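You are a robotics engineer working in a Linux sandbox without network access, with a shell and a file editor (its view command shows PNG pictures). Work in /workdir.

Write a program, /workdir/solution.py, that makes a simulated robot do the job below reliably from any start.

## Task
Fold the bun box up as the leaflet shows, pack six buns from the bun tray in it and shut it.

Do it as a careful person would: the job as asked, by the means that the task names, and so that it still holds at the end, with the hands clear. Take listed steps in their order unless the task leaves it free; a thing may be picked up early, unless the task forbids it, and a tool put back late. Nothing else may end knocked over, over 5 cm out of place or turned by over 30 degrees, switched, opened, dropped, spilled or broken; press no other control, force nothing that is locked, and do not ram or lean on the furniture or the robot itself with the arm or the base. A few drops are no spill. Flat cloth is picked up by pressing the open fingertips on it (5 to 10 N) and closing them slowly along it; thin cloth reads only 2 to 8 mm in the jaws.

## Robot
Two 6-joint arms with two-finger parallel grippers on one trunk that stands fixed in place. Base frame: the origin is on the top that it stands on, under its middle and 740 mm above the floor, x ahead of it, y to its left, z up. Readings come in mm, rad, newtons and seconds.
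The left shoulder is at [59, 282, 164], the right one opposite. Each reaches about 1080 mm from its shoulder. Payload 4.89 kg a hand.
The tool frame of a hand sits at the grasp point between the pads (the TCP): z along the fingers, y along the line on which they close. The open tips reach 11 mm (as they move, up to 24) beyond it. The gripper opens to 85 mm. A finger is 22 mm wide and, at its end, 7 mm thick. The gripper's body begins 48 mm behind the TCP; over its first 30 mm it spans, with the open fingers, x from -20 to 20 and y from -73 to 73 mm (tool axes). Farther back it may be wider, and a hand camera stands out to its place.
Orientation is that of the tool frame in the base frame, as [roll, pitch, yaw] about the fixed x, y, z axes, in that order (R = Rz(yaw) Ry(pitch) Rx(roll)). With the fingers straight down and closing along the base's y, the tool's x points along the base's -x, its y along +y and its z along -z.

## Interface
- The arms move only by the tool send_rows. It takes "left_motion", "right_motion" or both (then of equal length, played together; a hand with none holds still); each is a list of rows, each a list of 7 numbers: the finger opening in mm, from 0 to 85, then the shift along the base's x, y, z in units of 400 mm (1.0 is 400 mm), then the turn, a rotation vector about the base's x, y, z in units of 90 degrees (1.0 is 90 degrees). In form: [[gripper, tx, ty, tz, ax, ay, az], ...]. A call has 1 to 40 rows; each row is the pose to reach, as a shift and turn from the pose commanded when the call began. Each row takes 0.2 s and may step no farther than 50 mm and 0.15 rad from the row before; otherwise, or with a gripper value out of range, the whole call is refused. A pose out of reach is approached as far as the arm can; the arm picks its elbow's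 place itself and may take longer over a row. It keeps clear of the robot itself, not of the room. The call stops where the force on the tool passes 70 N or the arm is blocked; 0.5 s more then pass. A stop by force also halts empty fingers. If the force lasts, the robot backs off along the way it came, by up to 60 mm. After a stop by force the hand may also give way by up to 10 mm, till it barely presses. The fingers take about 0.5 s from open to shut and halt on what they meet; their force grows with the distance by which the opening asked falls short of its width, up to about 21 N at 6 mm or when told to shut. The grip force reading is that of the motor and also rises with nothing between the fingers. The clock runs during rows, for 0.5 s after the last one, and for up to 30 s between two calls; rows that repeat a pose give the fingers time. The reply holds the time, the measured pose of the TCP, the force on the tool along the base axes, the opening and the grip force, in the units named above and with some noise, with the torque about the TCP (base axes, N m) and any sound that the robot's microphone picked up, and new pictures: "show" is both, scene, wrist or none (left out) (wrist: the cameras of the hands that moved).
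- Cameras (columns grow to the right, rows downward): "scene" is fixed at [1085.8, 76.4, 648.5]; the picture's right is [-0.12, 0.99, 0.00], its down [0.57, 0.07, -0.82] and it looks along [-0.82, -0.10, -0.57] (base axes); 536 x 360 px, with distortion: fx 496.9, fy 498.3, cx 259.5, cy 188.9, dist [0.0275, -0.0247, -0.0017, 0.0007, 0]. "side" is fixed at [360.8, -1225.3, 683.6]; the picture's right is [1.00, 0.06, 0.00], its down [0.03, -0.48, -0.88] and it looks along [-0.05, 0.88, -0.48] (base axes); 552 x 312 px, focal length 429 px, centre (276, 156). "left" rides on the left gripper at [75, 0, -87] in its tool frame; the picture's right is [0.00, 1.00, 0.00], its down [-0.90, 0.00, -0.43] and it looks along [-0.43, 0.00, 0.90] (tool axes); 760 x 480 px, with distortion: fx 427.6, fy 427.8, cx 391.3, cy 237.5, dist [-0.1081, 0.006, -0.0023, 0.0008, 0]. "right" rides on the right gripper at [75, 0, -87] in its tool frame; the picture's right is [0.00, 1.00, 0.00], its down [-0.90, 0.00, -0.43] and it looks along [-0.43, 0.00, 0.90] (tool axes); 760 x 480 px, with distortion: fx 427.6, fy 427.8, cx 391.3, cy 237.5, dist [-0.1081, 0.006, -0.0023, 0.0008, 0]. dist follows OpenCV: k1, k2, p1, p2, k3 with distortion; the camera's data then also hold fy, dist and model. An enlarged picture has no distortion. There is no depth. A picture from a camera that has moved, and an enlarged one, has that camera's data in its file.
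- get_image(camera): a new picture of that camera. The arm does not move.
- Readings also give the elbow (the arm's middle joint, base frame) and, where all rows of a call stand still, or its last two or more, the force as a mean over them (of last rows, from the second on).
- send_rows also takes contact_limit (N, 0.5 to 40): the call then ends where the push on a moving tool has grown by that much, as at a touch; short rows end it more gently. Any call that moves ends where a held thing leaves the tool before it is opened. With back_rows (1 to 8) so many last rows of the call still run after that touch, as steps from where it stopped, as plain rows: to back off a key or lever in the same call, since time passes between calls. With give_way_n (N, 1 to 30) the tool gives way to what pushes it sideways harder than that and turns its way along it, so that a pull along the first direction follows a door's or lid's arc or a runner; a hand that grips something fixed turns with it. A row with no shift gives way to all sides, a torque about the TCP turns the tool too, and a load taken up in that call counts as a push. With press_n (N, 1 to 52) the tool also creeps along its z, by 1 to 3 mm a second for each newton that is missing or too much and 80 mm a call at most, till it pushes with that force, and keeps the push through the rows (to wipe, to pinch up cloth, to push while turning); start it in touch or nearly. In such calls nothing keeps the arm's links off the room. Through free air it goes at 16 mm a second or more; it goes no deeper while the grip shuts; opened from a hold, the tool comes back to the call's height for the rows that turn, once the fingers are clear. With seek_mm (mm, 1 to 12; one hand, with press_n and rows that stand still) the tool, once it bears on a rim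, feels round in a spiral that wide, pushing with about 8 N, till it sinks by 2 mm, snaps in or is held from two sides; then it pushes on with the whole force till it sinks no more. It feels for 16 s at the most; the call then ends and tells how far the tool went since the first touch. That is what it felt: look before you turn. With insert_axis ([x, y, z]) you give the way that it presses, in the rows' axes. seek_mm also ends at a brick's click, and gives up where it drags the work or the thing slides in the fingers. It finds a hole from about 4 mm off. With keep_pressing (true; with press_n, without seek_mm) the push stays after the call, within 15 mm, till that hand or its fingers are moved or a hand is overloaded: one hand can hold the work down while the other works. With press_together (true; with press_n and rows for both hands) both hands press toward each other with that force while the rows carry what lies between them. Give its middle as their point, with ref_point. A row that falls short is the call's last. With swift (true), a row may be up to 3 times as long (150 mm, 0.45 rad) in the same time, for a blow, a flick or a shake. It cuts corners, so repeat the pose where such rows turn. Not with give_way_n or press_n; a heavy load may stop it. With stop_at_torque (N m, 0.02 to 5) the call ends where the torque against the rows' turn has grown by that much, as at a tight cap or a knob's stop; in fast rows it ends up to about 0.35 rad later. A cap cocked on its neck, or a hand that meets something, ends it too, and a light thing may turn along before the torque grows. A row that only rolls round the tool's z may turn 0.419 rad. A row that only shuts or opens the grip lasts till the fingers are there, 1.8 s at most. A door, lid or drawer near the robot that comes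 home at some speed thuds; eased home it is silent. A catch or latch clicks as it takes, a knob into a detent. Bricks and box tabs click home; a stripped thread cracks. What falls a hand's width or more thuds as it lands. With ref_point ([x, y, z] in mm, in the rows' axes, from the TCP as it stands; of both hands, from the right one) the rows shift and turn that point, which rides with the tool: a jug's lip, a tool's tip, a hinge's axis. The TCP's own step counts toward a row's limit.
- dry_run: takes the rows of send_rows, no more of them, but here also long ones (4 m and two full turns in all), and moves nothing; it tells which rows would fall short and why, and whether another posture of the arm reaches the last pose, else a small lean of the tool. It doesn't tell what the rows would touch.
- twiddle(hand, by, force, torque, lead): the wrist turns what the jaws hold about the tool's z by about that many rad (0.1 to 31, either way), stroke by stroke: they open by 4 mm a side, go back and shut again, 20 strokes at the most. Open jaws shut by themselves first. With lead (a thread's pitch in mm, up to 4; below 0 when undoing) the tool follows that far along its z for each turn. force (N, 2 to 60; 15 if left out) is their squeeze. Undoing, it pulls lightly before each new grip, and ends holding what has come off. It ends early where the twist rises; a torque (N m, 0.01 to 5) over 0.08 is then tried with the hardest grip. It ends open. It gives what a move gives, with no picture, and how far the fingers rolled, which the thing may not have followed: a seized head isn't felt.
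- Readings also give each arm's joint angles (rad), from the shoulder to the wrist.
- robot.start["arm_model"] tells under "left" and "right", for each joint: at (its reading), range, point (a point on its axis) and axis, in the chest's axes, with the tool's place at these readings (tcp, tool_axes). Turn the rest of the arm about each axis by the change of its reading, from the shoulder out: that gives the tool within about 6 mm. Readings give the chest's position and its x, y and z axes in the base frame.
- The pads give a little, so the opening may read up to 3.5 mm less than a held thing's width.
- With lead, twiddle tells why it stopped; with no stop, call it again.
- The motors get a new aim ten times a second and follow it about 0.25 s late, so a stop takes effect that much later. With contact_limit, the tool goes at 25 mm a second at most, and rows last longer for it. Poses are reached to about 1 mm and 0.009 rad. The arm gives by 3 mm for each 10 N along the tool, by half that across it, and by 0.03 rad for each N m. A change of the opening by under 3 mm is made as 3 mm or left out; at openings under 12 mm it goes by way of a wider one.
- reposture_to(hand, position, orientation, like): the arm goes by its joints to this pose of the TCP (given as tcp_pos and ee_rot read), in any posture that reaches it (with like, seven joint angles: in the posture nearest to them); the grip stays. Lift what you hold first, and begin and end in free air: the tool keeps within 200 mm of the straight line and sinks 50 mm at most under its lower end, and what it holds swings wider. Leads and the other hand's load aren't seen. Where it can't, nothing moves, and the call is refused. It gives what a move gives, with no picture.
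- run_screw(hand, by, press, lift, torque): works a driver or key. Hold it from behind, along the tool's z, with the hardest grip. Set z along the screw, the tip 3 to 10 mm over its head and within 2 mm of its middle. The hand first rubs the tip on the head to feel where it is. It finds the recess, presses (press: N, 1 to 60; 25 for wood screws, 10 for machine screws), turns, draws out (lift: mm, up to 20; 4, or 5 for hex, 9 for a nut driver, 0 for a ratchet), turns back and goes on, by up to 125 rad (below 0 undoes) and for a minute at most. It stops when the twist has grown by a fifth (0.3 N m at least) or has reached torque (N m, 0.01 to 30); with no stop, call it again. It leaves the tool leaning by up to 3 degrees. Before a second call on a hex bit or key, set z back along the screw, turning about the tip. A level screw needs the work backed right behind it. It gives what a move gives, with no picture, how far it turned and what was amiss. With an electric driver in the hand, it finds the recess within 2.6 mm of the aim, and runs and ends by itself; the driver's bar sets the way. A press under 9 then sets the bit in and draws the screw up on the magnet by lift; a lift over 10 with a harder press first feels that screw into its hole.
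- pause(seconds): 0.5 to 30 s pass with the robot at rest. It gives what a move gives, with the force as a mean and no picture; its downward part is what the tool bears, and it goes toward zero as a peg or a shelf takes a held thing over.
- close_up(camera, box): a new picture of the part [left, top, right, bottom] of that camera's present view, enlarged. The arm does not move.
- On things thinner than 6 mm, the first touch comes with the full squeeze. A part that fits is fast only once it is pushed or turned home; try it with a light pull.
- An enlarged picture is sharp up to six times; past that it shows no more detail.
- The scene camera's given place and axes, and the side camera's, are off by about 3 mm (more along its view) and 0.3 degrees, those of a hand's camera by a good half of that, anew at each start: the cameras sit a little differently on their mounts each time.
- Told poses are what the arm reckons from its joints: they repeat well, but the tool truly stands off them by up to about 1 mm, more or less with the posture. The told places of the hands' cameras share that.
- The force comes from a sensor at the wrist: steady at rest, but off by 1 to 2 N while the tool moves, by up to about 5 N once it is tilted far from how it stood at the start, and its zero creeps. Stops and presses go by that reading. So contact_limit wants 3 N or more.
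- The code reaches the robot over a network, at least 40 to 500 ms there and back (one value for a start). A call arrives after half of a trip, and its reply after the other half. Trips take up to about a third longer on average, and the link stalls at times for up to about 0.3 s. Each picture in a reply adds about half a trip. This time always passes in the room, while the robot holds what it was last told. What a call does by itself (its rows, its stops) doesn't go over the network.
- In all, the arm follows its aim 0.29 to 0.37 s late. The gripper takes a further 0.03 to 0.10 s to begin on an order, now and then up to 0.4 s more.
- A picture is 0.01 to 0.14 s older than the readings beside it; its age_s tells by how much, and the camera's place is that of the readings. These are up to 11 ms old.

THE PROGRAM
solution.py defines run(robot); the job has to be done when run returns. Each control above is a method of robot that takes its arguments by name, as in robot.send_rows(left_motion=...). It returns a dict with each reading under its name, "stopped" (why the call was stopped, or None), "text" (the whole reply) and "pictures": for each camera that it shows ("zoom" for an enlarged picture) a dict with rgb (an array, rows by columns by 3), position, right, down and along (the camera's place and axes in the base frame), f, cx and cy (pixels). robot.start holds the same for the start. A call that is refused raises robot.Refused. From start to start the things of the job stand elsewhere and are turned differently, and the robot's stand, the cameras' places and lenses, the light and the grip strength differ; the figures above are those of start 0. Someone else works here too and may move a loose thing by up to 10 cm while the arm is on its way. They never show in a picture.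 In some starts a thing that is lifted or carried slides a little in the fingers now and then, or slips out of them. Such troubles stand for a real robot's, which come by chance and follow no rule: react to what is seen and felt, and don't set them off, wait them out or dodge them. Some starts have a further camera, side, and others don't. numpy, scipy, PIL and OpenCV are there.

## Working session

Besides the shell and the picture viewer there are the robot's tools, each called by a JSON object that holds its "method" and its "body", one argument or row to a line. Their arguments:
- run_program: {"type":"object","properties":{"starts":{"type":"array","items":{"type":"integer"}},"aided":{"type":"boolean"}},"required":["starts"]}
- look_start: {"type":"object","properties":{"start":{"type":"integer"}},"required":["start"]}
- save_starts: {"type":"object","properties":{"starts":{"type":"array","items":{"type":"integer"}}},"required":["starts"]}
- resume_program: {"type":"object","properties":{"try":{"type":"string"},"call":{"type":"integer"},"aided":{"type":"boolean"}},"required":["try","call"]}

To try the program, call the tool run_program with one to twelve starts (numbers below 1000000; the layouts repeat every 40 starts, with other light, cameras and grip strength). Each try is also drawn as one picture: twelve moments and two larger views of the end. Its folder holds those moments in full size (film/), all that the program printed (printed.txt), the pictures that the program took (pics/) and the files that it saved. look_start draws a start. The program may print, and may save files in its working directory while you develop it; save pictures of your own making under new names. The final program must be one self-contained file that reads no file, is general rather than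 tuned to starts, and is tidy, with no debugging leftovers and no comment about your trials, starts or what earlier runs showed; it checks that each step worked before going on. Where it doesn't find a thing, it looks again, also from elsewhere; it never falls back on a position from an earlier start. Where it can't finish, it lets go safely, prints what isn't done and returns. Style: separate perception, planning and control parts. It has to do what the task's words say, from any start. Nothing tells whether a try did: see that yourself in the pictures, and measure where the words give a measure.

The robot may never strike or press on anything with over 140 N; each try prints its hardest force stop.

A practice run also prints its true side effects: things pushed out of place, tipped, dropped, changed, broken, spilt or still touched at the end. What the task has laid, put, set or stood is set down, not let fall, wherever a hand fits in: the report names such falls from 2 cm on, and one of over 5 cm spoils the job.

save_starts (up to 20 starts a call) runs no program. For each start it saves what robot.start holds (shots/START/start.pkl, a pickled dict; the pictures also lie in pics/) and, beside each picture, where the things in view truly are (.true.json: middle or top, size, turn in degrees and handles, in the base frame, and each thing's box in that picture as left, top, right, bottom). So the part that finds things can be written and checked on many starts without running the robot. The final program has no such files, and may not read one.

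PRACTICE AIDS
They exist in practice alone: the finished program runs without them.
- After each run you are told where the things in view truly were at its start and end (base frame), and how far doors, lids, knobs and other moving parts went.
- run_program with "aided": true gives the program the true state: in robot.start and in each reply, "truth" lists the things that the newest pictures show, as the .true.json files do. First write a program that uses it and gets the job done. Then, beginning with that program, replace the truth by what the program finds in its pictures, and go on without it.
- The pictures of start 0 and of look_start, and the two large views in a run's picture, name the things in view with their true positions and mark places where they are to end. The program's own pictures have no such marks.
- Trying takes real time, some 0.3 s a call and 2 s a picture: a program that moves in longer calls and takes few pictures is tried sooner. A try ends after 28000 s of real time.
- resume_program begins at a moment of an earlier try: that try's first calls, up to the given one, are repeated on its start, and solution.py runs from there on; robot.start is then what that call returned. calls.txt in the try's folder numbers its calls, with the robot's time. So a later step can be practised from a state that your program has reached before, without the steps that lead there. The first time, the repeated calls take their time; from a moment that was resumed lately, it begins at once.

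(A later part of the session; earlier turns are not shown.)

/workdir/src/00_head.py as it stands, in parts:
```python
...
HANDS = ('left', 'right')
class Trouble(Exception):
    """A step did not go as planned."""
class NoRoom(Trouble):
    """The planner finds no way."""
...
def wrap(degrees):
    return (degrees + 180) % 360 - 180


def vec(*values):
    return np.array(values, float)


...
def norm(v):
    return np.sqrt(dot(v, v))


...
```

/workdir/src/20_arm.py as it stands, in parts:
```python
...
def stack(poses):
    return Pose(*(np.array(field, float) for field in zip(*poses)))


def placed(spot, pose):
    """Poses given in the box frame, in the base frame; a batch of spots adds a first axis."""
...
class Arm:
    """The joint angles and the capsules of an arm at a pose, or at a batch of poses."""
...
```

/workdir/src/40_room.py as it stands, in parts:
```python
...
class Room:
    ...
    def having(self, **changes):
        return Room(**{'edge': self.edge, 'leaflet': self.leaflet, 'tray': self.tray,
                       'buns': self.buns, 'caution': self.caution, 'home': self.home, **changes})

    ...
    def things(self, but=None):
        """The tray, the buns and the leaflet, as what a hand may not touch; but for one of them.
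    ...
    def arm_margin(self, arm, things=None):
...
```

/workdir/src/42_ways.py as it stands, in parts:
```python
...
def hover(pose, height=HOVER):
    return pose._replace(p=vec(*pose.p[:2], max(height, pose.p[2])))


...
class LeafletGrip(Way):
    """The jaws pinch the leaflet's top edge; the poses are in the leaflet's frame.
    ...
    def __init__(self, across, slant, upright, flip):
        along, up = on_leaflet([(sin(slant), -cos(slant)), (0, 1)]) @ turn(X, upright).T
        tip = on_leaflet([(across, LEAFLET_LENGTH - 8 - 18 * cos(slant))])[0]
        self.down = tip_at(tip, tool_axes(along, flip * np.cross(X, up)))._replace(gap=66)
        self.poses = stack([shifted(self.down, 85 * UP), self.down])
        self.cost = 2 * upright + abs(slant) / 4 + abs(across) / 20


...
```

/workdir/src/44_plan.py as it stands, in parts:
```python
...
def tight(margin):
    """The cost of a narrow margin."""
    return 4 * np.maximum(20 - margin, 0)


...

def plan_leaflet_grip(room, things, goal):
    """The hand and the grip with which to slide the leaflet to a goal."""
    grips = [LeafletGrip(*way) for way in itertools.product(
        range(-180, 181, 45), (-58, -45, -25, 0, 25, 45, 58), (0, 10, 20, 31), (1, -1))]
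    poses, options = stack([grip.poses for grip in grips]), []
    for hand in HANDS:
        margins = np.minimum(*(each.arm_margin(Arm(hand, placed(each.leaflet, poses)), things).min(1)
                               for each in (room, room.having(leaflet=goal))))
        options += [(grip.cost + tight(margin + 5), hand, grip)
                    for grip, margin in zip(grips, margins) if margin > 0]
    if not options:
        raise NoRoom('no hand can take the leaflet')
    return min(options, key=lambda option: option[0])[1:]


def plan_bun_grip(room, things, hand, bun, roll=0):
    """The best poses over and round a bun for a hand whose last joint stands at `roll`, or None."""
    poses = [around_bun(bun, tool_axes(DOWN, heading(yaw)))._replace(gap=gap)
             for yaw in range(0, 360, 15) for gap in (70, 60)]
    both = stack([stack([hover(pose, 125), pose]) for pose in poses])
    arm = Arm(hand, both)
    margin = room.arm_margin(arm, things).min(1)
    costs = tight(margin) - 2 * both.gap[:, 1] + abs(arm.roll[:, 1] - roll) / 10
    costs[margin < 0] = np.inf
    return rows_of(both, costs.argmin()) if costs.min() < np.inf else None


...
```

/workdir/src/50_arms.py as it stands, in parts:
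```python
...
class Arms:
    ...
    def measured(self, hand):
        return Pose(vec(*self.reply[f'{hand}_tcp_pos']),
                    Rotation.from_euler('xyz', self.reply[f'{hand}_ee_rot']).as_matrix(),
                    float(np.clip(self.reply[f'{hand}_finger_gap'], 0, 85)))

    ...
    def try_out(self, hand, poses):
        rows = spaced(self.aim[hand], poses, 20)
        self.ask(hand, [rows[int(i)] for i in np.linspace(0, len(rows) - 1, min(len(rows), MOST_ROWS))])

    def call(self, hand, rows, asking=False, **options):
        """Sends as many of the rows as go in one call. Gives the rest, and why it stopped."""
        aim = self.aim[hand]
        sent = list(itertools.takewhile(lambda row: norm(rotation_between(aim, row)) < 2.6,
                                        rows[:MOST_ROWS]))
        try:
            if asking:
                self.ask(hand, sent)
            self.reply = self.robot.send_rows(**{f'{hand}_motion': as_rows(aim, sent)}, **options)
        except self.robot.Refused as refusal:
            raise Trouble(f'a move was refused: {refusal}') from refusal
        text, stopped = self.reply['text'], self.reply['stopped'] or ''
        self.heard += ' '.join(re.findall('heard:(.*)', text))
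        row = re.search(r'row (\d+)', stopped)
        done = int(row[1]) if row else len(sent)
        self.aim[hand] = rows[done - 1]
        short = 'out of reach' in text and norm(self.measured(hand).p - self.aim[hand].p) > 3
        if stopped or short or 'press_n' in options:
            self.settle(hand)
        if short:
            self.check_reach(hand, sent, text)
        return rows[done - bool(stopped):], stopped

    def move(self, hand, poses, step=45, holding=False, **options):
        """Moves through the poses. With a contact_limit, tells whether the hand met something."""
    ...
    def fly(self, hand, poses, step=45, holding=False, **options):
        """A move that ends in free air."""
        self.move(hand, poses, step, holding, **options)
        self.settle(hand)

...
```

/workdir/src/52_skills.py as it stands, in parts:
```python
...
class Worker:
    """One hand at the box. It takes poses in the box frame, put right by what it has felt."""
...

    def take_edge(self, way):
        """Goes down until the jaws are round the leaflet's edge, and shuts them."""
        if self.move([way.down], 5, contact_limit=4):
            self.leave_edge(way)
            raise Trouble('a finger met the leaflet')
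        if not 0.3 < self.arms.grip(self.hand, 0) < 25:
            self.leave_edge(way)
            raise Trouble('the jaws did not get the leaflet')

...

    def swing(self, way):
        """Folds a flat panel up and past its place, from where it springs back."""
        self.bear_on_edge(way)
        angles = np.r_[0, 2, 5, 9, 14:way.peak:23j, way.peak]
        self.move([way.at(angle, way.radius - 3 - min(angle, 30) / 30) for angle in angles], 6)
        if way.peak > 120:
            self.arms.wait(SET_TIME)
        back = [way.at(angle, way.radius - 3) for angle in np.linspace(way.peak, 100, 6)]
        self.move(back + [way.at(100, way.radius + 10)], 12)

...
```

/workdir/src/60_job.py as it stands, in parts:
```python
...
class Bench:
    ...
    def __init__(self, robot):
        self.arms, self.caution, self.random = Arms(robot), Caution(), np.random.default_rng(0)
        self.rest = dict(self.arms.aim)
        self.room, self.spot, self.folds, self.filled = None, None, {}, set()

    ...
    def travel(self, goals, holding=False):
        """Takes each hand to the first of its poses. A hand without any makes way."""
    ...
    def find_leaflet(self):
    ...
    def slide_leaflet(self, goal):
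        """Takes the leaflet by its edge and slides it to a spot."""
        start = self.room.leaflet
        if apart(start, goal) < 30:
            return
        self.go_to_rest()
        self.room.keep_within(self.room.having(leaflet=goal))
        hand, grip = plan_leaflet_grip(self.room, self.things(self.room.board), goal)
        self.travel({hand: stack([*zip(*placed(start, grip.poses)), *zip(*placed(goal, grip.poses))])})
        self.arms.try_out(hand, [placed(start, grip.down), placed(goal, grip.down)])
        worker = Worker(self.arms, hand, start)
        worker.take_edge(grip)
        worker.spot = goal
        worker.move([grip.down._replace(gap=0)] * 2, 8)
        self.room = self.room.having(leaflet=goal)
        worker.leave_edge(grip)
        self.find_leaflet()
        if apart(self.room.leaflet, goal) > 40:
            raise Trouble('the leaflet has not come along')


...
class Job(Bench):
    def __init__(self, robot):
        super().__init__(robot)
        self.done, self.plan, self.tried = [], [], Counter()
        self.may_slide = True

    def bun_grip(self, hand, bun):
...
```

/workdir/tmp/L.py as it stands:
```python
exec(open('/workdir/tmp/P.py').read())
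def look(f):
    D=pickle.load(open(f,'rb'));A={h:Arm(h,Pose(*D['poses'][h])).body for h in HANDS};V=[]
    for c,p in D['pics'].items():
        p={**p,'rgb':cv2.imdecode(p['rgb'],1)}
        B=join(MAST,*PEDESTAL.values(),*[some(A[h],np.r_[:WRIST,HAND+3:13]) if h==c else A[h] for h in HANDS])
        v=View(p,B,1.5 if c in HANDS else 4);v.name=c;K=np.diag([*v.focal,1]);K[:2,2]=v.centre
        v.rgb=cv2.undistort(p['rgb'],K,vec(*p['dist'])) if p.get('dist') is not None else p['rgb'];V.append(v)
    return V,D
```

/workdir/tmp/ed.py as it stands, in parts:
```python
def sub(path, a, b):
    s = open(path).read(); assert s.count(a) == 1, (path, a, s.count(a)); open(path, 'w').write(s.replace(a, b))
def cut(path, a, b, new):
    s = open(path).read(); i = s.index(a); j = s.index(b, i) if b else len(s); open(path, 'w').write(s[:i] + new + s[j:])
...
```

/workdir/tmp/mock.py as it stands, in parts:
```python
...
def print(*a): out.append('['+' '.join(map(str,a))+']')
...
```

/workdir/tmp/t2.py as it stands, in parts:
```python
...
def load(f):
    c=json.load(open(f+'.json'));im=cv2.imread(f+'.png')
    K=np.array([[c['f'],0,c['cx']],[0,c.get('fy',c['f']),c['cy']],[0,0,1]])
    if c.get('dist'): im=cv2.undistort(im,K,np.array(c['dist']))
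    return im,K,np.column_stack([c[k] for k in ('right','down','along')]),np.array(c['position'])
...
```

```bash
cd /workdir && python3 - <<'E'
exec(open('/workdir/tmp/L.py').read())
import glob,re
for d in sorted(glob.glob('/workdir/runs/058_start*')):
    L=open(d+'/log.txt').read().split('\n')
    G={}
    for l in L:
        m=re.match(r'\[(\d+)\|.*take_bun/grip (\w) 3 .* F (\[[^]]*\]).* g ([\d.]+) ([\d.]+) (.*)',l)
        if m: G[int(m[1])]=(m[3],m[4],m[5],'JIT' if 'left the' in m[6] else '')
    for f in sorted(glob.glob(d+'/look*.pkl')):
        D=pickle.load(open(f,'rb'))
        if len(D['pics'])==1 and 'scene' not in D['pics']:
            h=list(D['pics'])[0];p,R,g=D['poses'][h]
            B=[t for t in D['truth'] if t['name']=='bun']
            if not B: continue
            b=min(B,key=lambda t:norm(vec(*t['centre'])[:2]-p[:2]))
            yawh=np.degrees(np.arctan2(R[1,1],R[0,1]))
            print(d[-3:],D['call'],h[0],b['centre'],b.get('size'),b['yaw'],'cl',round(yawh), 'rel', round(wrap(yawh-b['yaw'])), round(wrap(yawh-b['yaw']))%180, G.get(D['call']+3))
E
```

```text
241 447 l [225.0, -2.0, 18.0] [52.0, 52.0, 28.0] 38.0 cl -90 rel -128 52 ('[-0.9, 1.1, 3.0]', '45.3', '3.6', '')
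241 463 l [146.0, 42.0, 18.0] [52.0, 52.0, 28.0] -29.0 cl -45 rel -16 164 ('[-1.0, 0.4, 2.3]', '45.3', '2.7', '')
241 479 l [269.0, 77.0, 18.0] [52.0, 52.0, 28.0] 172.0 cl 0 rel -172 8 ('[-0.8, 0.7, 2.3]', '45.3', '3.0', '')
241 495 l [190.0, 121.0, 18.0] [52.0, 52.0, 28.0] 105.0 cl -30 rel -135 45 ('[-0.5, 0.9, 2.3]', '45.3', '2.4', '')
241 511 l [312.0, 156.0, 18.0] [52.0, 52.0, 28.0] -54.0 cl 0 rel 54 54 ('[-0.9, 0.1, 4.0]', '45.3', '3.9', '')
241 527 l [234.0, 199.0, 18.0] [52.0, 52.0, 28.0] -121.0 cl 0 rel 121 121 ('[-0.7, 0.8, 2.6]', '45.6', '3.7', '')
244 408 r [299.0, 81.0, 18.0] [52.0, 52.0, 28.0] -47.0 cl 135 rel -178 2 ('[0.2, 1.2, 0.4]', '46.4', '1.0', 'JIT')
244 427 r [381.0, 45.0, 18.0] [52.0, 52.0, 28.0] 87.0 cl 15 rel -72 108 ('[-0.1, 0.5, 0.4]', '45.2', '0.4', 'JIT')
244 446 r [335.0, 164.0, 18.0] [52.0, 52.0, 28.0] -114.0 cl 45 rel 159 159 ('[0.0, 0.4, 3.6]', '45.2', '3.4', '')
244 462 r [464.0, 9.0, 18.0] [52.0, 52.0, 28.0] -139.0 cl 15 rel 154 154 ('[-0.7, 0.3, 2.9]', '45.2', '3.4', '')
244 478 r [417.0, 128.0, 18.0] [52.0, 52.0, 28.0] 20.0 cl 15 rel -5 175 ('[-0.6, -0.2, 3.1]', '45.2', '3.8', '')
244 494 r [500.0, 92.0, 18.0] [52.0, 52.0, 28.0] 154.0 cl 15 rel -139 41 ('[-0.4, 0.0, 3.1]', '45.2', '3.1', '')
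247 415 l [414.0, 92.0, 18.0] [52.0, 52.0, 28.0] 147.0 cl 105 rel -42 138 ('[0.3, 0.4, 2.2]', '45.1', '2.8', '')
247 431 l [503.0, 79.0, 18.0] [52.0, 52.0, 28.0] 80.0 cl 165 rel 85 85 ('[0.4, -0.8, 3.0]', '45.5', '3.8', '')
247 447 l [427.0, 181.0, 18.0] [52.0, 52.0, 28.0] 13.0 cl 150 rel 137 137 ('[-0.2, 0.4, 1.5]', '45.5', '2.4', '')
247 463 l [516.0, 168.0, 18.0] [52.0, 52.0, 28.0] -54.0 cl 165 rel -141 39 ('[0.9, -0.4, 1.1]', '45.5', '3.4', '')
247 479 l [440.0, 270.0, 18.0] [52.0, 52.0, 28.0] -121.0 cl -165 rel -44 136 ('[0.3, -0.2, 1.4]', '45.5', '2.5', '')
247 495 l [529.0, 257.0, 18.0] [52.0, 52.0, 28.0] 172.0 cl 165 rel -7 173 ('[0.9, 0.0, 1.8]', '45.5', '2.7', '')
249 435 l [323.0, 30.0, 18.0] [52.0, 52.0, 28.0] -22.0 cl 30 rel 52 52 ('[1.0, 0.4, 1.6]', '45.1', '2.8', '')
249 451 l [406.0, -4.0, 18.0] [52.0, 52.0, 28.0] 45.0 cl -30 rel -75 105 ('[0.5, 1.0, 2.5]', '44.9', '2.6', '')
249 467 l [357.0, 114.0, 18.0] [52.0, 52.0, 28.0] 112.0 cl 0 rel -112 68 ('[1.6, 0.5, 2.9]', '45.1', '3.7', '')
249 483 l [440.0, 80.0, 18.0] [52.0, 52.0, 28.0] 179.0 cl -15 rel 166 166 ('[0.8, 0.3, 1.3]', '44.9', '2.8', '')
249 499 l [391.0, 197.0, 18.0] [52.0, 52.0, 28.0] -114.0 cl -1 rel 113 113 ('[1.1, 0.6, 2.4]', '45.6', '3.3', '')
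249 517 l [474.0, 163.0, 18.0] [52.0, 52.0, 28.0] -47.0 cl 0 rel 47 47 ('[1.1, 1.0, 2.4]', '44.9', '2.3', '')
254 367 l [361.0, -27.0, 18.0] [52.0, 52.0, 28.0] 33.0 cl 0 rel -33 147 ('[-0.5, -0.7, 3.3]', '45.9', '3.0', '')
254 389 l [356.0, -27.0, 18.0] [52.0, 52.0, 28.0] 35.0 cl -15 rel -50 130 ('[-0.5, -0.6, 2.4]', '45.1', '1.9', '')
254 405 l [311.0, 48.0, 18.0] [52.0, 52.0, 28.0] 167.0 cl 60 rel -107 73 ('[-0.6, -0.1, 3.0]', '45.1', '2.3', '')
254 421 l [262.0, 123.0, 18.0] [52.0, 52.0, 28.0] -59.0 cl 60 rel 119 119 ('[-0.9, -0.4, 3.9]', '45.5', '3.5', '')
254 437 l [436.0, 22.0, 18.0] [52.0, 52.0, 28.0] 100.0 cl 60 rel -40 140 ('[-0.7, -0.5, 2.2]', '45.1', '2.6', '')
254 453 l [386.0, 97.0, 18.0] [52.0, 52.0, 28.0] -126.0 cl 60 rel -174 6 ('[-1.2, 0.4, 4.3]', '45.5', '3.2', '')
254 469 l [337.0, 173.0, 18.0] [52.0, 52.0, 28.0] 8.0 cl 75 rel 67 67 ('[-0.7, -0.4, 4.1]', '45.5', '3.1', '')
256 451 r [187.0, 48.0, 18.0] [52.0, 52.0, 28.0] 113.0 cl 15 rel -98 82 ('[0.3, 0.5, 1.7]', '45.5', '3.2', '')
256 469 r [253.0, -13.0, 18.0] [52.0, 52.0, 28.0] 46.0 cl 120 rel 74 74 ('[-0.1, 0.1, 1.7]', '45.2', '2.7', '')
256 499 r [253.0, -13.0, 18.0] [52.0, 52.0, 28.0] 45.0 cl 120 rel 75 75 ('[0.6, -0.1, 1.1]', '45.2', '2.3', '')
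256 517 r [247.0, 114.0, 18.0] [52.0, 52.0, 28.0] -21.0 cl 75 rel 96 96 ('[0.0, -0.4, 0.1]', '45.5', '3.2', '')
256 533 r [314.0, 54.0, 18.0] [52.0, 52.0, 28.0] -88.0 cl 15 rel 103 103 ('[-0.1, 0.1, -0.1]', '45.2', '2.8', '')
256 551 r [307.0, 181.0, 18.0] [52.0, 52.0, 28.0] -155.0 cl 45 rel -160 20 ('[0.4, 0.1, 1.3]', '45.2', '2.9', '')
256 567 r [374.0, 121.0, 18.0] [52.0, 52.0, 28.0] 138.0 cl 60 rel -78 102 ('[-0.3, -1.1, 1.9]', '45.2', '3.0', '')
261 351 r [413.0, 75.0, 18.0] [52.0, 52.0, 28.0] -18.0 cl -135 rel -117 63 ('[-0.2, 0.1, 1.4]', '46.4', '7.6', 'JIT')
261 392 r [415.0, 77.0, 18.0] [52.0, 52.0, 28.0] -18.0 cl -150 rel -132 48 ('[-0.2, -0.8, 0.6]', '47.3', '6.6', 'JIT')
261 411 r [499.0, 48.0, 18.0] [52.0, 52.0, 28.0] 49.0 cl -165 rel 146 146 ('[-0.4, -0.3, 1.9]', '46.8', '9.2', 'JIT')
261 433 r [441.0, 161.0, 18.0] [52.0, 52.0, 28.0] 116.0 cl -150 rel 94 94 ('[-0.2, 0.1, 3.7]', '45.2', '3.6', '')
261 449 r [526.0, 133.0, 18.0] [52.0, 52.0, 28.0] -177.0 cl -165 rel 12 12 ('[-0.3, 0.1, 3.3]', '44.9', '3.5', '')
261 467 r [469.0, 247.0, 18.0] [52.0, 52.0, 28.0] -110.0 cl -135 rel -25 155 ('[-0.1, -0.2, 1.0]', '47.3', '6.4', 'JIT')
261 489 r [554.0, 219.0, 18.0] [52.0, 52.0, 28.0] -43.0 cl -150 rel -107 73 ('[0.1, 0.0, 2.8]', '45.2', '2.3', '')
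270 341 r [442.0, 77.0, 18.0] [52.0, 52.0, 28.0] 45.0 cl -135 rel -180 0 ('[1.2, -0.8, 3.3]', '45.6', '3.6', '')
270 357 r [359.0, 110.0, 18.0] [52.0, 52.0, 28.0] -22.0 cl 120 rel 142 142 ('[1.0, 0.2, 2.3]', '45.6', '3.1', '')
270 373 r [475.0, 161.0, 18.0] [52.0, 52.0, 28.0] 179.0 cl 120 rel -59 121 ('[0.6, -0.6, 2.8]', '45.6', '3.6', '')
270 389 r [392.0, 194.0, 18.0] [52.0, 52.0, 28.0] 112.0 cl 135 rel 23 23 ('[0.3, -0.4, 2.6]', '45.6', '3.6', '')
270 407 r [508.0, 244.0, 18.0] [52.0, 52.0, 28.0] -47.0 cl 135 rel -178 2 ('[0.6, -0.6, 2.8]', '45.6', '3.7', '')
270 423 r [425.0, 277.0, 18.0] [52.0, 52.0, 28.0] -114.0 cl 135 rel -111 69 ('[0.7, -0.7, 2.9]', '45.6', '2.8', '')
```

```bash
cd /workdir && grep -h "short\|out of reach" runs/058_start*/log.txt | cut -c1-330 | sed -E 's/F \[.*g [0-9.]+ [0-9.]+//' | head -30; for s in 245 251 259 268 254 256; do echo == $s; grep -n "LGRIP\|take_edge\|leave_edge\|slide_leaflet\|Trying\|LEAFLET\|Giving\|Not tid" runs/058_start$s/log.txt | sed -E 's/O \[[^]]*\]//' | cut -c1-190 | head -24; done
```

```text
[26|70|140]    leave_edge/grip r 3 [-185.8  656.2  267.5]   right hand out of reach, approached as far as the arm can: row 1 (row 1: the arm can't take that pose from this posture; short by 0.0 mm and 0.052 rad)
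[22|67|199] DRY right hand would fall short: row 1, 2, 3, 4, 5, 6, 7 (row 1: the arm would meet the robot's body; short by 4.0 mm and 0.0 rad; another posture of the arm reaches the last pose)
[50|132|318] DRY right hand would fall short: row 1, 2, 3, 4, 5, 6, 7, 8 (row 1: the arm would meet the robot's body; short by 10.0 mm and 0.0 rad; another posture of the arm reaches the last pose)
[78|199|434] DRY right hand would fall short: row 1, 2, 3, 4, 5, 6, 7, 8 (row 1: the arm would meet the robot's body; short by 15.0 mm and 0.0 rad; another posture of the arm reaches the last pose)
[108|274|568] DRY right hand would fall short: row 1, 2, 3, 4, 5, 6, 7 (row 1: the arm would meet the robot's body; short by 15.0 mm and 0.0 rad; another posture of the arm reaches the last pose)
[132|329|661] DRY right hand would fall short: row 26, 27, 28 (row 26: the arm would meet the robot's body; short by 3.0 mm and 0.017 rad; no clear posture reaches the last pose from here; it does with the tool turned by [0.035, 0.157, 0.209] rad about the base axes)
[137|346|687] DRY right hand would fall short: row 1, 2, 3, 4, 5, 6, 7, 8 (row 1: the arm would meet the robot's body; short by 13.0 mm and 0.0 rad; another posture of the arm reaches the last pose)
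[425|926|1733]    leave/lift l 4 [-15.2  66.6 120.7]   left hand out of reach, approached as far as the arm can: row 4 (row 4: the arm would meet the other arm; short by 5.0 mm and 0.0 rad)
[430|927|1744] DRY left hand would fall short: row 1, 2, 3, 4, 5, 6, 7, 8, 9, 10, 11, 12, 13, 14, 15, 16, 17, 18, 19, 20, 21, 22, 23, 24, 25, 26, 27, 28, 29, 30, 31, 32, 33, 34, 35, 36, 37, 38 (row 1: the arm would meet the other arm; short by 28.0 mm and 0.035 rad; an
[431|927|1744] DRY left hand would fall short: row 2, 3, 4, 5, 6, 7, 8, 9, 10, 11, 12, 13 (row 2: the arm would meet the robot's body; short by 11.0 mm and 0.017 rad; another posture of the arm reaches the last pose)
[432|927|1745] DRY left hand would fall short: row 2, 3, 4, 5, 6, 7, 8, 9, 10, 11, 12, 13 (row 2: the arm would meet the robot's body; short by 11.0 mm and 0.017 rad; another posture of the arm reaches the last pose)
[641|1394|2330] DRY right hand would fall short: row 11 (row 11: the arm would meet the robot's body; short by 13.0 mm and 0.0 rad; no clear posture reaches the last pose from here; it does with the tool turned by [0.052, 0.14, 0.209] rad about the base axes)
[669|1452|2372] DRY right hand would fall short: row 10, 11 (row 10: the arm would meet the robot's body; short by 4.0 mm and 0.0 rad; no clear posture reaches the last pose from here; it does with the tool turned by [0.052, 0.14, 0.209] rad about the base axes)
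[20|55|199] DRY right hand would fall short: row 9, 10, 11, 12 (row 9: the arm would meet the robot's body; short by 6.0 mm and 0.07 rad; no clear posture reaches the last pose from here; it does with the tool turned by [0.0, 0.175, 0.192] rad about the base axes)
[21|55|200] DRY right hand would fall short: row 9, 10, 11, 12 (row 9: the arm would meet the robot's body; short by 6.0 mm and 0.07 rad; no clear posture reaches the last pose from here; it does with the tool turned by [0.0, 0.175, 0.192] rad about the base axes)
[22|55|201] DRY right hand would fall short: row 9, 10, 11, 12 (row 9: the arm would meet the robot's body; short by 6.0 mm and 0.07 rad; no clear posture reaches the last pose from here; it does with the tool turned by [0.0, 0.175, 0.192] rad about the base axes)
[23|55|202] DRY right hand would fall short: row 9, 10, 11, 12 (row 9: the arm would meet the robot's body; short by 6.0 mm and 0.07 rad; no clear posture reaches the last pose from here; it does with the tool turned by [0.0, 0.175, 0.192] rad about the base axes)
[24|55|208] DRY right hand would fall short: row 12, 13, 14, 15, 16 (row 12: the arm would meet the robot's body; short by 0.0 mm and 0.157 rad; no clear posture reaches the last pose from here; it does with the tool turned by [0.0, 0.175, 0.192] rad about the base 
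[25|55|213] DRY right hand would fall short: row 14, 15, 16 (row 14: the arm would meet the robot's body; short by 17.0 mm and 0.052 rad; no clear posture reaches the last pose from here; it does with the tool turned by [0.0, 0.175, 0.192] rad about the base axes)
== 245
7:[11|8|63] LEAFLET [-204.6  140.6   41.2] 0.5 15.5s
14:[15|38|109] LGRIP right [-100.1  132.5  265. ] [ 42.3 -12.6 -89.7] 50.75 [-204.6  140.6   41.2] [-264.8   87.9   41.2]
15:[17|48|122]    slide_leaflet/travel r 40 [108.  122.2 329.8] F [0.1, 0.3, -0.5]  g 65.9 0.0  
16:[19|55|127]    slide_leaflet/travel r 28 [-197.4  488.5  359.1] F [0.8, -0.1, -1.2]  g 65.9 0.1  
17:[21|58|129]    slide_leaflet/travel r 7 [-106.2  658.3  349. ] F [0.6, -0.3, -1.6]  g 65.9 0.1  
18:[23|62|132]    slide_leaflet/take_edge r 17 [-106.3  658.9  265.6] F [1.0, -0.3, -0.4]  g 65.9 0.1  
19:[24|64|134]    take_edge/grip r 3 [-105.9  658.1  267. ] F [1.1, 0.1, 3.3]  g 12.2 40.9  
20:[25|67|137]    persist/slide_leaflet r 11 [-185.6  657.3  266.7] F [2.8, 1.8, 4.3]  g 12.2 40.6  
21:[26|70|140]    leave_edge/grip r 3 [-185.8  656.2  267.5] F [0.4, -0.4, -0.9]  g 66.6 0.0  right hand out of reach, approached as far as the arm can: row 1 (row 1: the arm can't take that
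22:[26|70|140] Trying again: the arm can't take that pose from this posture (right hand).
25:[26|70|192] Trying again: no way for the arms.
26:[26|70|232] Trying again: no way for the arms.
27:[26|70|265] Trying again: no way for the arms.
28:[26|70|289] Trying again: no way for the arms.
29:[26|70|316] Trying again: no way for the arms.
30:[26|70|332] Trying again: no way for the arms.
39:[38|144|509] Trying again: the right hand: stopped in row 8 (right hand): the force on the tool passed its limit at 70 N (the readings are from after the stop); the commanded pose is now 
46:[45|181|640] Trying again: the right hand: stopped in row 8 (right hand): the force on the tool passed its limit at 107 N (the readings are from after the stop); the commanded pose is now
53:[52|216|760] Trying again: the right hand: stopped in row 7 (right hand): the force on the tool passed its limit at 84 N (the readings are from after the stop); the commanded pose is now 
60:[59|252|898] Trying again: the right hand: stopped in row 5 (right hand): the force on the tool passed its limit at 96 N (the readings are from after the stop); the commanded pose is now 
67:[66|287|990] Trying again: the right hand: stopped in row 5 (right hand): the force on the tool passed its limit at 91 N (the readings are from after the stop); the commanded pose is now 
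74:[73|322|1069] Giving up: the right hand: stopped in row 4 (right hand): the force on the tool passed its limit at 108 N (the readings are from after the stop); the commanded pose is now t
79:[77|330|1076] Trying again: the right hand: stopped in row 6 (right hand): the force on the tool passed its limit at 89 N (the readings are from after the stop); the commanded pose is now
82:[81|333|1079] Trying again: the right hand: stopped in row 5 (right hand): the force on the tool passed its limit at 90 N (the readings are from after the stop); the commanded pose is now
== 251
7:[11|12|72] LEAFLET [-172.7  123.2   47. ] 0.6 24.3s
14:[15|46|160] LGRIP right [-20.4 136.5 261.5] [ 84.8 -16.4 -50.4] 34.5 [-172.7  123.2   47. ] [-227.3   64.7   47. ]
15:[17|57|183]    slide_leaflet/travel r 40 [-167.1   84.8  182. ] F [0.6, 1.4, -0.7]  g 66.0 0.1  
16:[19|64|194]    slide_leaflet/travel r 25 [-160.4  434.9  317.8] F [0.2, 1.3, -0.5]  g 66.0 0.0  
17:[21|67|198]    slide_leaflet/travel r 7 [-144.8  508.3  346.4] F [1.0, 1.6, 0.0]  g 66.0 0.1  
19:[22|67|199] Trying again: the arm would meet the robot's body (right hand).
29:[39|97|265] LEAFLET [-174.6  123.    47.5] 0.6 3.4s
33:[43|109|281] LGRIP right [-20.4 136.5 261.5] [ 84.8 -16.4 -50.4] 34.5 [-174.6  123.    47.5] [-227.3   64.7   47. ]
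34:[45|121|299]    slide_leaflet/travel r 40 [-52.8 115.7 241.2] F [-0.3, 0.7, -0.2]  g 66.0 0.0  
35:[47|128|310]    slide_leaflet/travel r 25 [-230.4  311.1  291.7] F [0.4, 1.0, -0.2]  g 66.0 0.0  
36:[49|132|317]    slide_leaflet/travel r 16 [-147.7  508.1  346. ] F [-0.1, 1.0, -0.3]  g 66.0 0.1  
38:[50|132|318] Trying again: the arm would meet the robot's body (right hand).
49:[69|171|390] LEAFLET [-173.1  124.5   47.5] 0.6 1.1s
53:[73|183|407] LGRIP right [-20.4 136.5 261.5] [ 84.8 -16.4 -50.4] 34.5 [-173.1  124.5   47.5] [-227.3   64.7   47. ]
54:[75|193|422]    slide_leaflet/travel r 32 [-157.4   85.2  267.9] F [-0.4, 0.5, -0.8]  g 66.0 0.1  
55:[77|199|433]    slide_leaflet/travel r 24 [-145.8  507.   346. ] F [0.4, 1.4, -0.6]  g 66.0 0.1  
57:[78|199|434] Trying again: the arm would meet the robot's body (right hand).
68:[97|234|506] LEAFLET [-173.1  124.5   47.5] 0.6 1.2s
72:[101|247|526] LGRIP right [-20.4 136.5 261.5] [ 84.8 -16.4 -50.4] 34.5 [-173.1  124.5   47.5] [-227.3   64.7   47. ]
73:[103|260|546]    slide_leaflet/travel r 40 [ 95.6  59.1 286.1] F [0.2, 0.0, -0.4]  g 66.0 0.0  
74:[105|270|560]    slide_leaflet/travel r 40 [-194.1  391.1  334.8] F [0.0, 1.6, -0.8]  g 66.0 0.1  
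75:[107|274|567]    slide_leaflet/travel r 10 [-145.3  507.1  346.1] F [0.7, 1.1, -1.2]  g 66.0 0.1  
77:[108|274|568] Trying again: the arm would meet the robot's body (right hand).
87:[125|304|622] LEAFLET [-174.6  123.    47.9] 0.6 2.0s
== 259
7:[11|8|87] LEAFLET [-164.1  126.4   51.2] 0.6 33.2s
14:[15|39|173] LGRIP right [-20.4 138.6 260.6] [ 84.8 -24.9 -46.8] 14.5 [-164.1  126.4   51.2] [-214.2   64.    51.2]
15:[17|50|190]    slide_leaflet/travel r 40 [-206.1  161.4  229.4] F [0.9, 0.2, -0.2]  g 66.0 0.0  
16:[19|55|198]    slide_leaflet/travel r 21 [-221.1  406.5  307.2] F [1.9, 0.5, 0.8]  g 66.0 0.1  
35:[25|55|213] Trying again: the controller refuses every way.
44:[44|95|295] LEAFLET [-162.6  126.4   50.9] 0.6 1.2s
48:[48|105|310] Trying again: no hand can take the leaflet.
55:[63|118|344] LEAFLET [-162.1  125.3   50.4] 0.6 1.9s
59:[67|128|358] Trying again: no hand can take the leaflet.
66:[82|140|391] LEAFLET [-163.6  125.8   50.5] 0.6 1.2s
70:[86|150|405] Trying again: no hand can take the leaflet.
77:[101|162|439] LEAFLET [-162.8  125.4   50.4] 0.6 1.4s
81:[105|172|454] Trying again: no hand can take the leaflet.
88:[120|185|490] LEAFLET [-162.4  126.1   50.9] 0.6 1.1s
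92:[124|194|502] Trying again: no hand can take the leaflet.
99:[139|206|535] LEAFLET [-163.4  125.5   50.5] 0.6 1.1s
103:[143|216|549] Trying again: no hand can take the leaflet.
109:[151|223|572] Trying again: there is no room for the next step.
114:[155|229|585] Trying again: there is no room for the next step.
119:[159|234|599] Trying again: there is no room for the next step.
124:[163|241|614] Trying again: there is no room for the next step.
129:[167|247|629] Trying again: there is no room for the next step.
134:[171|252|644] Giving up: there is no room for the next step. Not done: left wall, right wall, left front ear, left back ear, right front ear, right back ear, front, left wing, right wing
== 268
7:[11|8|85] LEAFLET [-176.9   61.9   42.9] 0.5 31.4s
14:[15|37|170] LGRIP right [-20.4 138.6 260.6] [ 84.8 -24.9 -46.8] 14.5 [-176.9   61.9   42.9] [-235.5    7.5   42.9]
15:[17|48|190]    slide_leaflet/travel r 40 [ 18.   56.1 339. ] F [-0.6, 0.3, -0.9]  g 65.9 0.0  
16:[19|54|199]    slide_leaflet/travel r 25 [-298.1  152.3  352.1] F [-1.3, 0.9, -0.6]  g 65.9 0.0  
17:[21|58|206]    slide_leaflet/travel r 15 [-232.4  422.9  345.6] F [-2.4, 1.8, -1.4]  g 65.9 0.1  
18:[23|62|212]    slide_leaflet/take_edge r 17 [-232.3  423.3  270.5] F [-2.4, 2.8, -0.6]  g 65.9 0.0 stopped in row 17 (right hand): TOUCH 
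19:[24|63|215]    leave_edge/grip r 3 [-232.3  423.3  270.5] F [-2.5, 2.6, -1.0]  g 65.9 0.0  
20:[25|65|218]    take_edge/leave_edge r 4 [-232.9  421.9  345.8] F [-2.2, 2.6, -1.1]  g 65.9 0.1  
21:[25|65|218] Trying again: a finger met the leaflet.
29:[42|89|273] LEAFLET [-177.4   61.9   43.6] 0.5 1.4s
33:[46|98|287] LGRIP right [-20.4 138.6 260.6] [ 84.8 -24.9 -46.8] 14.5 [-177.4   61.9   43.6] [-235.5    7.5   42.9]
34:[48|108|303]    slide_leaflet/travel r 40 [-158.1   68.   324.9] F [-0.4, 0.9, 0.6]  g 65.9 0.1  
35:[50|115|313]    slide_leaflet/travel r 28 [-249.4  240.6  336.1] F [-1.3, 1.7, 0.1]  g 65.9 0.0  
36:[52|120|320]    slide_leaflet/travel r 22 [-234.2  422.2  345.2] F [-2.6, 2.4, -0.8]  g 65.9 0.0  
37:[54|124|325]    slide_leaflet/take_edge r 17 [-234.2  422.6  271.4] F [-2.6, 2.4, -0.8]  g 65.9 0.1 stopped in row 17 (right hand): TOUCH 
38:[55|126|327]    leave_edge/grip r 3 [-234.2  422.6  271.6] F [-2.7, 2.8, -0.8]  g 65.9 0.0  
39:[56|127|330]    take_edge/leave_edge r 4 [-235.1  421.9  346.2] F [-2.6, 2.8, -1.3]  g 65.9 0.0  
40:[56|127|330] Trying again: a finger met the leaflet.
48:[73|154|390] LEAFLET [-176.4   60.7   42.5] 0.5 1.3s
52:[77|163|405] LGRIP right [-20.4 138.6 260.6] [ 84.8 -24.9 -46.8] 14.5 [-176.4   60.7   42.5] [-235.5    7.5   42.9]
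53:[79|172|419]    slide_leaflet/travel r 38 [-243.1   67.   304.7] F [-0.6, 0.2, -0.3]  g 65.9 0.1  
54:[81|178|429]    slide_leaflet/travel r 23 [-232.   422.2  345.3] F [-2.4, 2.7, -0.9]  g 65.9 0.0  
55:[83|182|436]    slide_leaflet/take_edge r 17 [-231.7  421.8  270.6] F [-2.4, 2.5, -0.2]  g 65.9 0.0 stopped in row 17 (right hand): TOUCH 
56:[84|184|438]    leave_edge/grip r 3 [-231.7  421.8  270.8] F [-2.2, 3.1, -0.7]  g 65.9 0.1  
== 254
7:[11|8|56] LEAFLET [-176.8   28.3   35.1] 0.6 18.1s
14:[15|36|117] LGRIP right [-17.  136.4 262.7] [ 70.7 -21.9 -67.2] 31.25 [-176.8   28.3   35.1] [-242.2  -17.7   35.1]
15:[17|47|132]    slide_leaflet/travel r 36 [-162.3  327.1  293.3] F [1.0, -0.3, -0.3]  g 65.9 0.0  
16:[19|52|136]    slide_leaflet/travel r 20 [ 59.  571.  347.4] F [-0.2, 2.7, -0.5]  g 65.9 0.0  
17:[21|56|140]    slide_leaflet/take_edge r 17 [ 60.3 571.1 262.6] F [-0.9, 2.4, -0.1]  g 65.9 0.1  
18:[22|58|144]    take_edge/grip r 3 [ 60.1 570.2 263.1] F [0.1, 1.4, 2.4]  g 7.8 29.0  
19:[23|61|148]    persist/slide_leaflet r 11 [-15.  595.4 264.1] F [1.3, 4.2, 4.3]  g 7.8 29.4  
20:[24|64|155]    leave_edge/grip r 3 [-15.6 594.4 264. ] F [-0.7, 2.5, 0.3]  g 65.9 0.1  
21:[25|65|157]    slide_leaflet/leave_edge r 5 [-16.2 595.6 347.3] F [0.0, 2.8, -0.5]  g 65.9 0.0  
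29:[42|89|213] LEAFLET [-235.2  -14.2   36.9] 0.5 3.5s
291:[371|748|1492] Trying again: the left hand: stopped in row 4 (left hand): the held thing left the tool; the commanded pose is now the measured one.
408:[510|967|1762] Trying again: the lid does not go down.
464:[567|1078|1893] Trying again: the lid has not stayed shut.
506:[607|1164|1998] LGRIP right [ 24.6 138.6 260.6] [ 84.8 -24.9 -46.8] 16.75 [-235.2  -14.2   36.9] [-176.8   28.3   35.1]
507:[609|1172|2006]    slide_leaflet/travel r 25 [-80.8  20.  340.1] F [-0.5, 0.3, 0.1]  g 65.5 0.0  
508:[611|1178|2011]    slide_leaflet/travel r 25 [ -97.7 -448.3  345.5] F [-0.7, 4.0, -0.4]  g 65.5 0.0  
509:[613|1182|2015]    slide_leaflet/take_edge r 17 [ -97.9 -449.2  270.9] F [-0.3, 2.7, -0.1]  g 65.5 0.1 stopped in row 17 (right hand): TOUCH 
510:[614|1184|2016]    leave_edge/grip r 3 [ -97.9 -449.2  271.2] F [-0.7, 2.9, 0.4]  g 65.5 0.2  
511:[615|1185|2017]    take_edge/leave_edge r 4 [ -97.2 -448.9  345.4] F [0.2, 2.9, 0.1]  g 65.5 0.1  
512:[615|1185|2017] Trying again: a finger met the leaflet.
520:[632|1208|2050] LEAFLET [-233.7  -14.2   36.9] 0.5 1.2s
524:[636|1218|2059] LGRIP right [ 24.6 138.6 260.6] [ 84.8 -24.9 -46.8] 16.75 [-233.7  -14.2   36.9] [-176.8   28.3   35.1]
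525:[638|1228|2067]    slide_leaflet/travel r 40 [-36.7  96.9 336.5] F [-0.6, -1.1, 0.1]  g 66.2 0.0  
526:[640|1237|2072]    slide_leaflet/travel r 40 [ 124.3 -273.9  290. ] F [-0.1, -0.5, -0.3]  g 66.2 0.1  
== 256
7:[11|10|55] LEAFLET [-179.3  181.9   43.4] 0.5 14.1s
14:[15|42|120] LGRIP right [-62.  133.5 263.4] [ 70.7  -9.8 -70. ] 53.5 [-179.3  181.9   43.4] [-255.6  109.8   43.4]
15:[17|52|130]    slide_leaflet/travel r 31 [  9.5  92.3 262.8] F [-0.1, 0.4, -0.4]  g 66.0 0.0  
16:[19|57|135]    slide_leaflet/travel r 22 [-32.1 557.7 348. ] F [0.5, 1.1, -1.6]  g 66.0 0.1  
17:[21|62|138]    slide_leaflet/take_edge r 17 [-33.4 558.1 263.6] F [0.5, 0.4, -0.7]  g 66.0 0.0  
18:[22|64|140]    take_edge/grip r 3 [-33.1 557.6 264.3] F [1.5, 0.9, 2.5]  g 12.5 30.8  
19:[23|68|144]    persist/slide_leaflet r 15 [-135.4  539.1  265.1] F [2.6, 2.0, 2.4]  g 11.9 30.5  
20:[24|71|147]    leave_edge/grip r 3 [-135.3  538.6  265.5] F [0.5, 0.8, -1.0]  g 66.3 0.2  
21:[25|73|149]    slide_leaflet/leave_edge r 5 [-136.1  539.9  348.4] F [1.1, 0.6, -1.2]  g 66.3 0.0  
30:[44|107|194] LEAFLET [-244.   107.    44.8] 0.5 6.5s
324:[425|926|1733] Trying again: the arm would meet the other arm (left hand).
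372:[475|1042|1960] Trying again: the right hand: stopped in row 1 (right hand): the held thing left the tool; the commanded pose is now the measured one.
506:[636|1377|2320] LGRIP right [-20.4 136.5 261.5] [ 84.8 -16.4 -50.4] 34.5 [-244.   107.    44.8] [-179.3  181.9   43.4]
507:[638|1388|2327]    slide_leaflet/travel r 38 [ 32.5 166.3 319. ] F [0.3, 0.0, -0.4]  g 66.3 0.1  
508:[640|1394|2330]    slide_leaflet/travel r 22 [-400.9  131.9  346.8] F [2.3, 0.4, -2.3]  g 66.3 0.1  
510:[641|1394|2330] Trying again: the arm would meet the robot's body (right hand).
520:[658|1421|2353] LEAFLET [-243.4  107.8   45.2] 0.5 0.8s
524:[662|1432|2360] LGRIP right [-20.4 136.5 261.5] [ 84.8 -16.4 -50.4] 34.5 [-243.4  107.8   45.2] [-179.3  181.9   43.4]
525:[664|1443|2367]    slide_leaflet/travel r 40 [  2.  142.3 173.7] F [0.0, -0.5, 0.2]  g 66.3 0.1  
526:[666|1449|2370]    slide_leaflet/travel r 23 [-351.1  129.2  324.9] F [1.6, 0.5, -1.7]  g 66.3 0.1  
527:[668|1452|2372]    slide_leaflet/travel r 7 [-401.1  132.6  346.1] F [2.6, 0.5, -2.2]  g 66.3 0.0  
529:[669|1452|2372] Trying again: the arm would meet the robot's body (right hand).
539:[686|1483|2399] LEAFLET [-243.8  107.2   44.8] 0.5 1.1s
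543:[690|1494|2405] LGRIP right [-65.4 136.5 261.5] [ 84.8 -16.4 -50.4] 36.75 [-243.8  107.2   44.8] [-179.3  181.9   43.4]
```

```bash
cd /workdir && cp -r src tmp/src_bak_060 && cat tmp/ed.py && cat tmp/lg4.py && cat tmp/mock.py && cat tmp/all.sh && cd tmp && python3 - <<'E'
from ed import *
sub(C,"""        short = 'out of reach' in text and norm(self.measured(hand).p - self.aim[hand].p) > 3
""","""        short = any(float(shift) > 2.5 or float(angle) > 0.1
                    for shift, angle in re.findall(r'short by ([\\d.]+) mm and ([\\d.]+) rad', text))
""")
sub(W,"""        self.cost = 2 * upright + abs(slant) / 4 + abs(across) / 20
""","""        self.slant, self.cost = slant, upright ** 2 / 16 + slant ** 2 / 80 + abs(across) / 20
""")
cut(P,"def plan_leaflet_grip","def plan_bun_grip",'''def plan_leaflet_grip(room, things, goal, tried):
    """The hand and the grip with which to slide the leaflet to a goal."""
    grips = [LeafletGrip(*way) for way in itertools.product(
        range(-195, 196, 15), (-45, -35, -20, 0, 20, 35, 45), (0, 10, 17, 24, 31), (1, -1))]
    poses, options = stack([grip.poses for grip in grips]), []
    for hand in HANDS:
        margins = np.minimum(*(each.arm_margin(Arm(hand, placed(each.leaflet, poses)), things).min(1)
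                               for each in (room, room.having(leaflet=goal))))
        options += [(grip.cost + tight(margin + 5) + 20 * tried['leaflet', grip.slant], hand, grip)
                    for grip, margin in zip(grips, margins) if margin > -10]
    if not options:
        raise NoRoom('no hand can take the leaflet')
    return min(options, key=lambda option: option[0])[1:]


''')
cut(K,"    def take_edge","    def swing(",'''    def slide_edge(self, way, goal):
        """Goes down until the jaws are round the leaflet's edge, takes it to a spot and lets it go."""
        try:
            if self.move([way.down], 5, contact_limit=4):
                raise Trouble('a finger met the leaflet')
            if not 0.3 < self.arms.grip(self.hand, 0) < 25:
                raise Trouble('the jaws did not get the leaflet')
            self.spot = goal
            self.move([way.down._replace(gap=0)] * 2, 8)
        finally:
            self.arms.grip(self.hand, way.down.gap)
            self.arms.fly(self.hand, [hover(self.arms.aim[self.hand], way.poses.p[0, 2])], 20)

''')
cut(J,"        hand, grip = plan_leaflet_grip","        self.find_leaflet()\n        if apart",'''        hand, grip = plan_leaflet_grip(self.room, self.things(self.room.board), goal, self.tried)
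        try:
            self.travel({hand: stack([*zip(*placed(start, grip.poses)), *zip(*placed(goal, grip.poses))])})
            self.arms.try_out(hand, [placed(start, grip.down), placed(goal, grip.down)])
            Worker(self.arms, hand, start).slide_edge(grip, goal)
        except Trouble:
            self.tried['leaflet', grip.slant] += 1
            raise
        self.room = self.room.having(leaflet=goal)
''')
sub(J,"""        self.done, self.plan, self.tried = [], [], Counter()
        self.may_slide = True
""","""        self.done, self.plan, self.may_slide = [], [], True
""")
sub(J,"""        self.rest = dict(self.arms.aim)
""","""        self.rest, self.tried = dict(self.arms.aim), Counter()
""")
E
cd /workdir; sed -i 's/lambda r, t, room, things, goal: print(.LGRIP., r\[0\], r\[1\].down.p/lambda r, t, room, things, goal, tried: print("LGRIP", r[0], r[1].slant, r[1].down.p/' dev/trace.py; grep -n LGRIP dev/trace.py | cut -c1-200
```

```text
def sub(path, a, b):
    s = open(path).read(); assert s.count(a) == 1, (path, a, s.count(a)); open(path, 'w').write(s.replace(a, b))
def cut(path, a, b, new):
    s = open(path).read(); i = s.index(a); j = s.index(b, i) if b else len(s); open(path, 'w').write(s[:i] + new + s[j:])
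H, B, A, V, R2, R, W, P, T, C, K, J = ('/workdir/src/' + n + '.py' for n in '00_head 10_box 20_arm 30_view 32_room 40_room 42_ways 44_plan 46_route 50_arms 52_skills 60_job'.split())
exec(open('/workdir/tmp/P.py').read())
W=pickle.load(open('/workdir/tmp/worlds.pkl','rb'))
for n in map(int,sys.argv[1:]):
    w=W[n];room=Room(w['edge'],w['leaflet'],w['tray'],list(to_world(w['tray'],TRAY_PLACES)),Caution())
    goal,gain=leaflet_aside(room)
    if gain<8: continue
    there=room.having(leaflet=goal);room.keep_within(there);things=room.things(room.board)
    ways=list(itertools.product(range(-195,196,15),(-45,-25,0,15,25,35,45),(0,10,20,31),(1,-1)))
    grips=[LeafletGrip(*x) for x in ways];poses=stack([g.poses for g in grips]);ways=np.array(ways)
    m=np.minimum(*(each.arm_margin(Arm('right',placed(each.leaflet,poses)),things).min(1) for each in(room,there)))
    out=[]
    for up in(0,10,20,31):
        out.append(' '.join(f"{max(-9,m[(ways[:,2]==up)&(abs(ways[:,1])==s)].max()):3.0f}" for s in(0,15,25,35,45)))
    print(n,w['leaflet'].round(),round(norm(goal-w['leaflet'])),' | '.join(out))
import sys,glob,pickle,time,traceback
for f in sorted(glob.glob('/workdir/src/*.py')): exec(compile(open(f).read(),f,'exec'),globals())
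np.set_printoptions(precision=0,suppress=True,linewidth=200)
W=pickle.load(open('/workdir/tmp/worlds.pkl','rb'))
class Mock:
    class Refused(Exception): pass
    def __init__(s,n):
        s.r=dict(pickle.load(open(f'/workdir/shots/{n}/start.pkl','rb')));s.start=dict(s.r);s.rows=0;s.calls=0;s.worst=[];s.job=None
    def pose(s,h): return Pose(vec(*s.r[h+'_tcp_pos']),Rotation.from_euler('xyz',s.r[h+'_ee_rot']).as_matrix(),max(0,s.r[h+'_finger_gap']))
    def send_rows(s,**k):
        h='left' if 'left_motion' in k else 'right';M=np.array(k[h+'_motion']);p=s.pose(h);s.rows+=len(M);s.calls+=1
        assert len(M)<=40
        P=Pose(p.p+M[:,1:4]*400,Rotation.from_rotvec(M[:,4:]*np.pi/2).as_matrix()@p.R,M[:,0])
        a=Arm(h,P);o=Caution().between(a.body,Arm(other(h),s.pose(other(h))).body).min()+8
        m=s.job.room.arm_margin(a,capsules(((0,0,-99),(0,0,-99),1))).min()
        if min(o,m)<-3: s.worst.append(f"{'/'.join([f.name for f in traceback.extract_stack()[:-1] if f.name not in ('call','move','fly')][-2:])}:{h[0]}:{o:.0f},{m:.0f}")
        s.r={**s.r,h+'_tcp_pos':P.p[-1],h+'_ee_rot':Rotation.from_matrix(P.R[-1]).as_euler('xyz'),h+'_finger_gap':M[-1,0],'text':'heard: click','stopped':None}
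        return s.r
    def pause(s,seconds): s.rows+=seconds*5;return s.r
def survey(j):
    j.spot=vec(*w['box']);j.room=Room(w['edge'],w['leaflet'],w['tray'],list(to_world(w['tray'],TRAY_PLACES)),j.caution);j.arms.robot.job=j
Job.survey=survey
Job.find_box=lambda j,*a,**k:([],Fit(j.spot,a[0] if a else j.folds,1,1))
Job.find_leaflet=lambda j:j.go_to_rest()
shows_bun=lambda *a:1
Job.fit=lambda j,*a:Fit(j.spot,j.folds,1,1)
shows_rather=lambda *a:1
find_buns=lambda *a:list(job.room.buns)+[to_world(job.spot,Pack.PLACES[i]*(1,1,0)) for i in job.filled]
Arms.views=lambda *a:[None]
Arms.holds=lambda *a:True
Worker.bear_on_edge=lambda w,way:w.lower(way.start)
Worker.snap_in=lambda w,way:setattr(w.arms,'heard','click')
Mock.dry_run=lambda s,**k:{'text':''}
Arms.force=lambda *a:np.zeros(3)
Arms.press=lambda *a,**k:None
_g=Arms.grip
Arms.grip=lambda a,h,g:max(_g(a,h,g),3)
_sl=Job.slide_leaflet
def sl(j,goal): out.append(f'L{norm(goal[:2]-j.room.leaflet[:2]):.0f}');_sl(j,goal)
Job.slide_leaflet=sl
MOST_TRIES=3
def short(n): return ''.join(w[0] for w in n.split())+(n[-3] if 'wing' in n else n[1] if ' ' not in n else '')
_c=Job.carry
def carry(j,hand,grip,path): out.append(f">{hand[0]}{'t' if grip.lean else ''}({path[-1][0]:.0f},{path[-1][1]:.0f},{wrap(path[-1][2]):.0f})");_c(j,hand,grip,path)
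Job.carry=carry
_r=Job.get_ready
def ready(j):
    c=_r(j);out.append(f"{short(c.step.name)}{c.hand[0].upper()}");return c
Job.get_ready=ready
_m=Job.make_plan
Job.make_plan=lambda j:(out.append('P'),_m(j))[1]
import builtins
def print(*a): out.append('['+' '.join(map(str,a))+']')
if __name__=='__main__':
  for n in map(int,sys.argv[1:]):
    w=W[n];R=Mock(n);out=[];t=time.time();job=Job(R)
    try: job.work();job.tidy_up()
    except Trouble as e: out.append('FAIL '+str(e))
    except Exception: out.append(traceback.format_exc())
    builtins.print(n,' '.join(out),f'| {R.calls} calls {R.rows/5+R.calls*.8:.0f}s sim, {time.time()-t:.0f}s cpu',R.worst,flush=True)
export OMP_NUM_THREADS=1 OPENBLAS_NUM_THREADS=1
cd /workdir; S=$1; shift; A=();B=(); i=0
for n in ${@:-$(seq 0 39)}; do if ((i++%2)); then B+=($n); else A+=($n); fi; done
python3 $S ${A[@]} > tmp/o0.txt 2>&1 & python3 $S ${B[@]} > tmp/o1.txt 2>&1; wait; cat tmp/o0.txt tmp/o1.txt | sort -s -n -k1,1
63:_wrap(globals(), 'plan_leaflet_grip', None, lambda r, t, room, things, goal, tried: print("LGRIP", r[0], r[1].slant, r[1].down.p, r[1].down.R[:, 2] * 100, r[1].cost, room.leaflet, goal))
```

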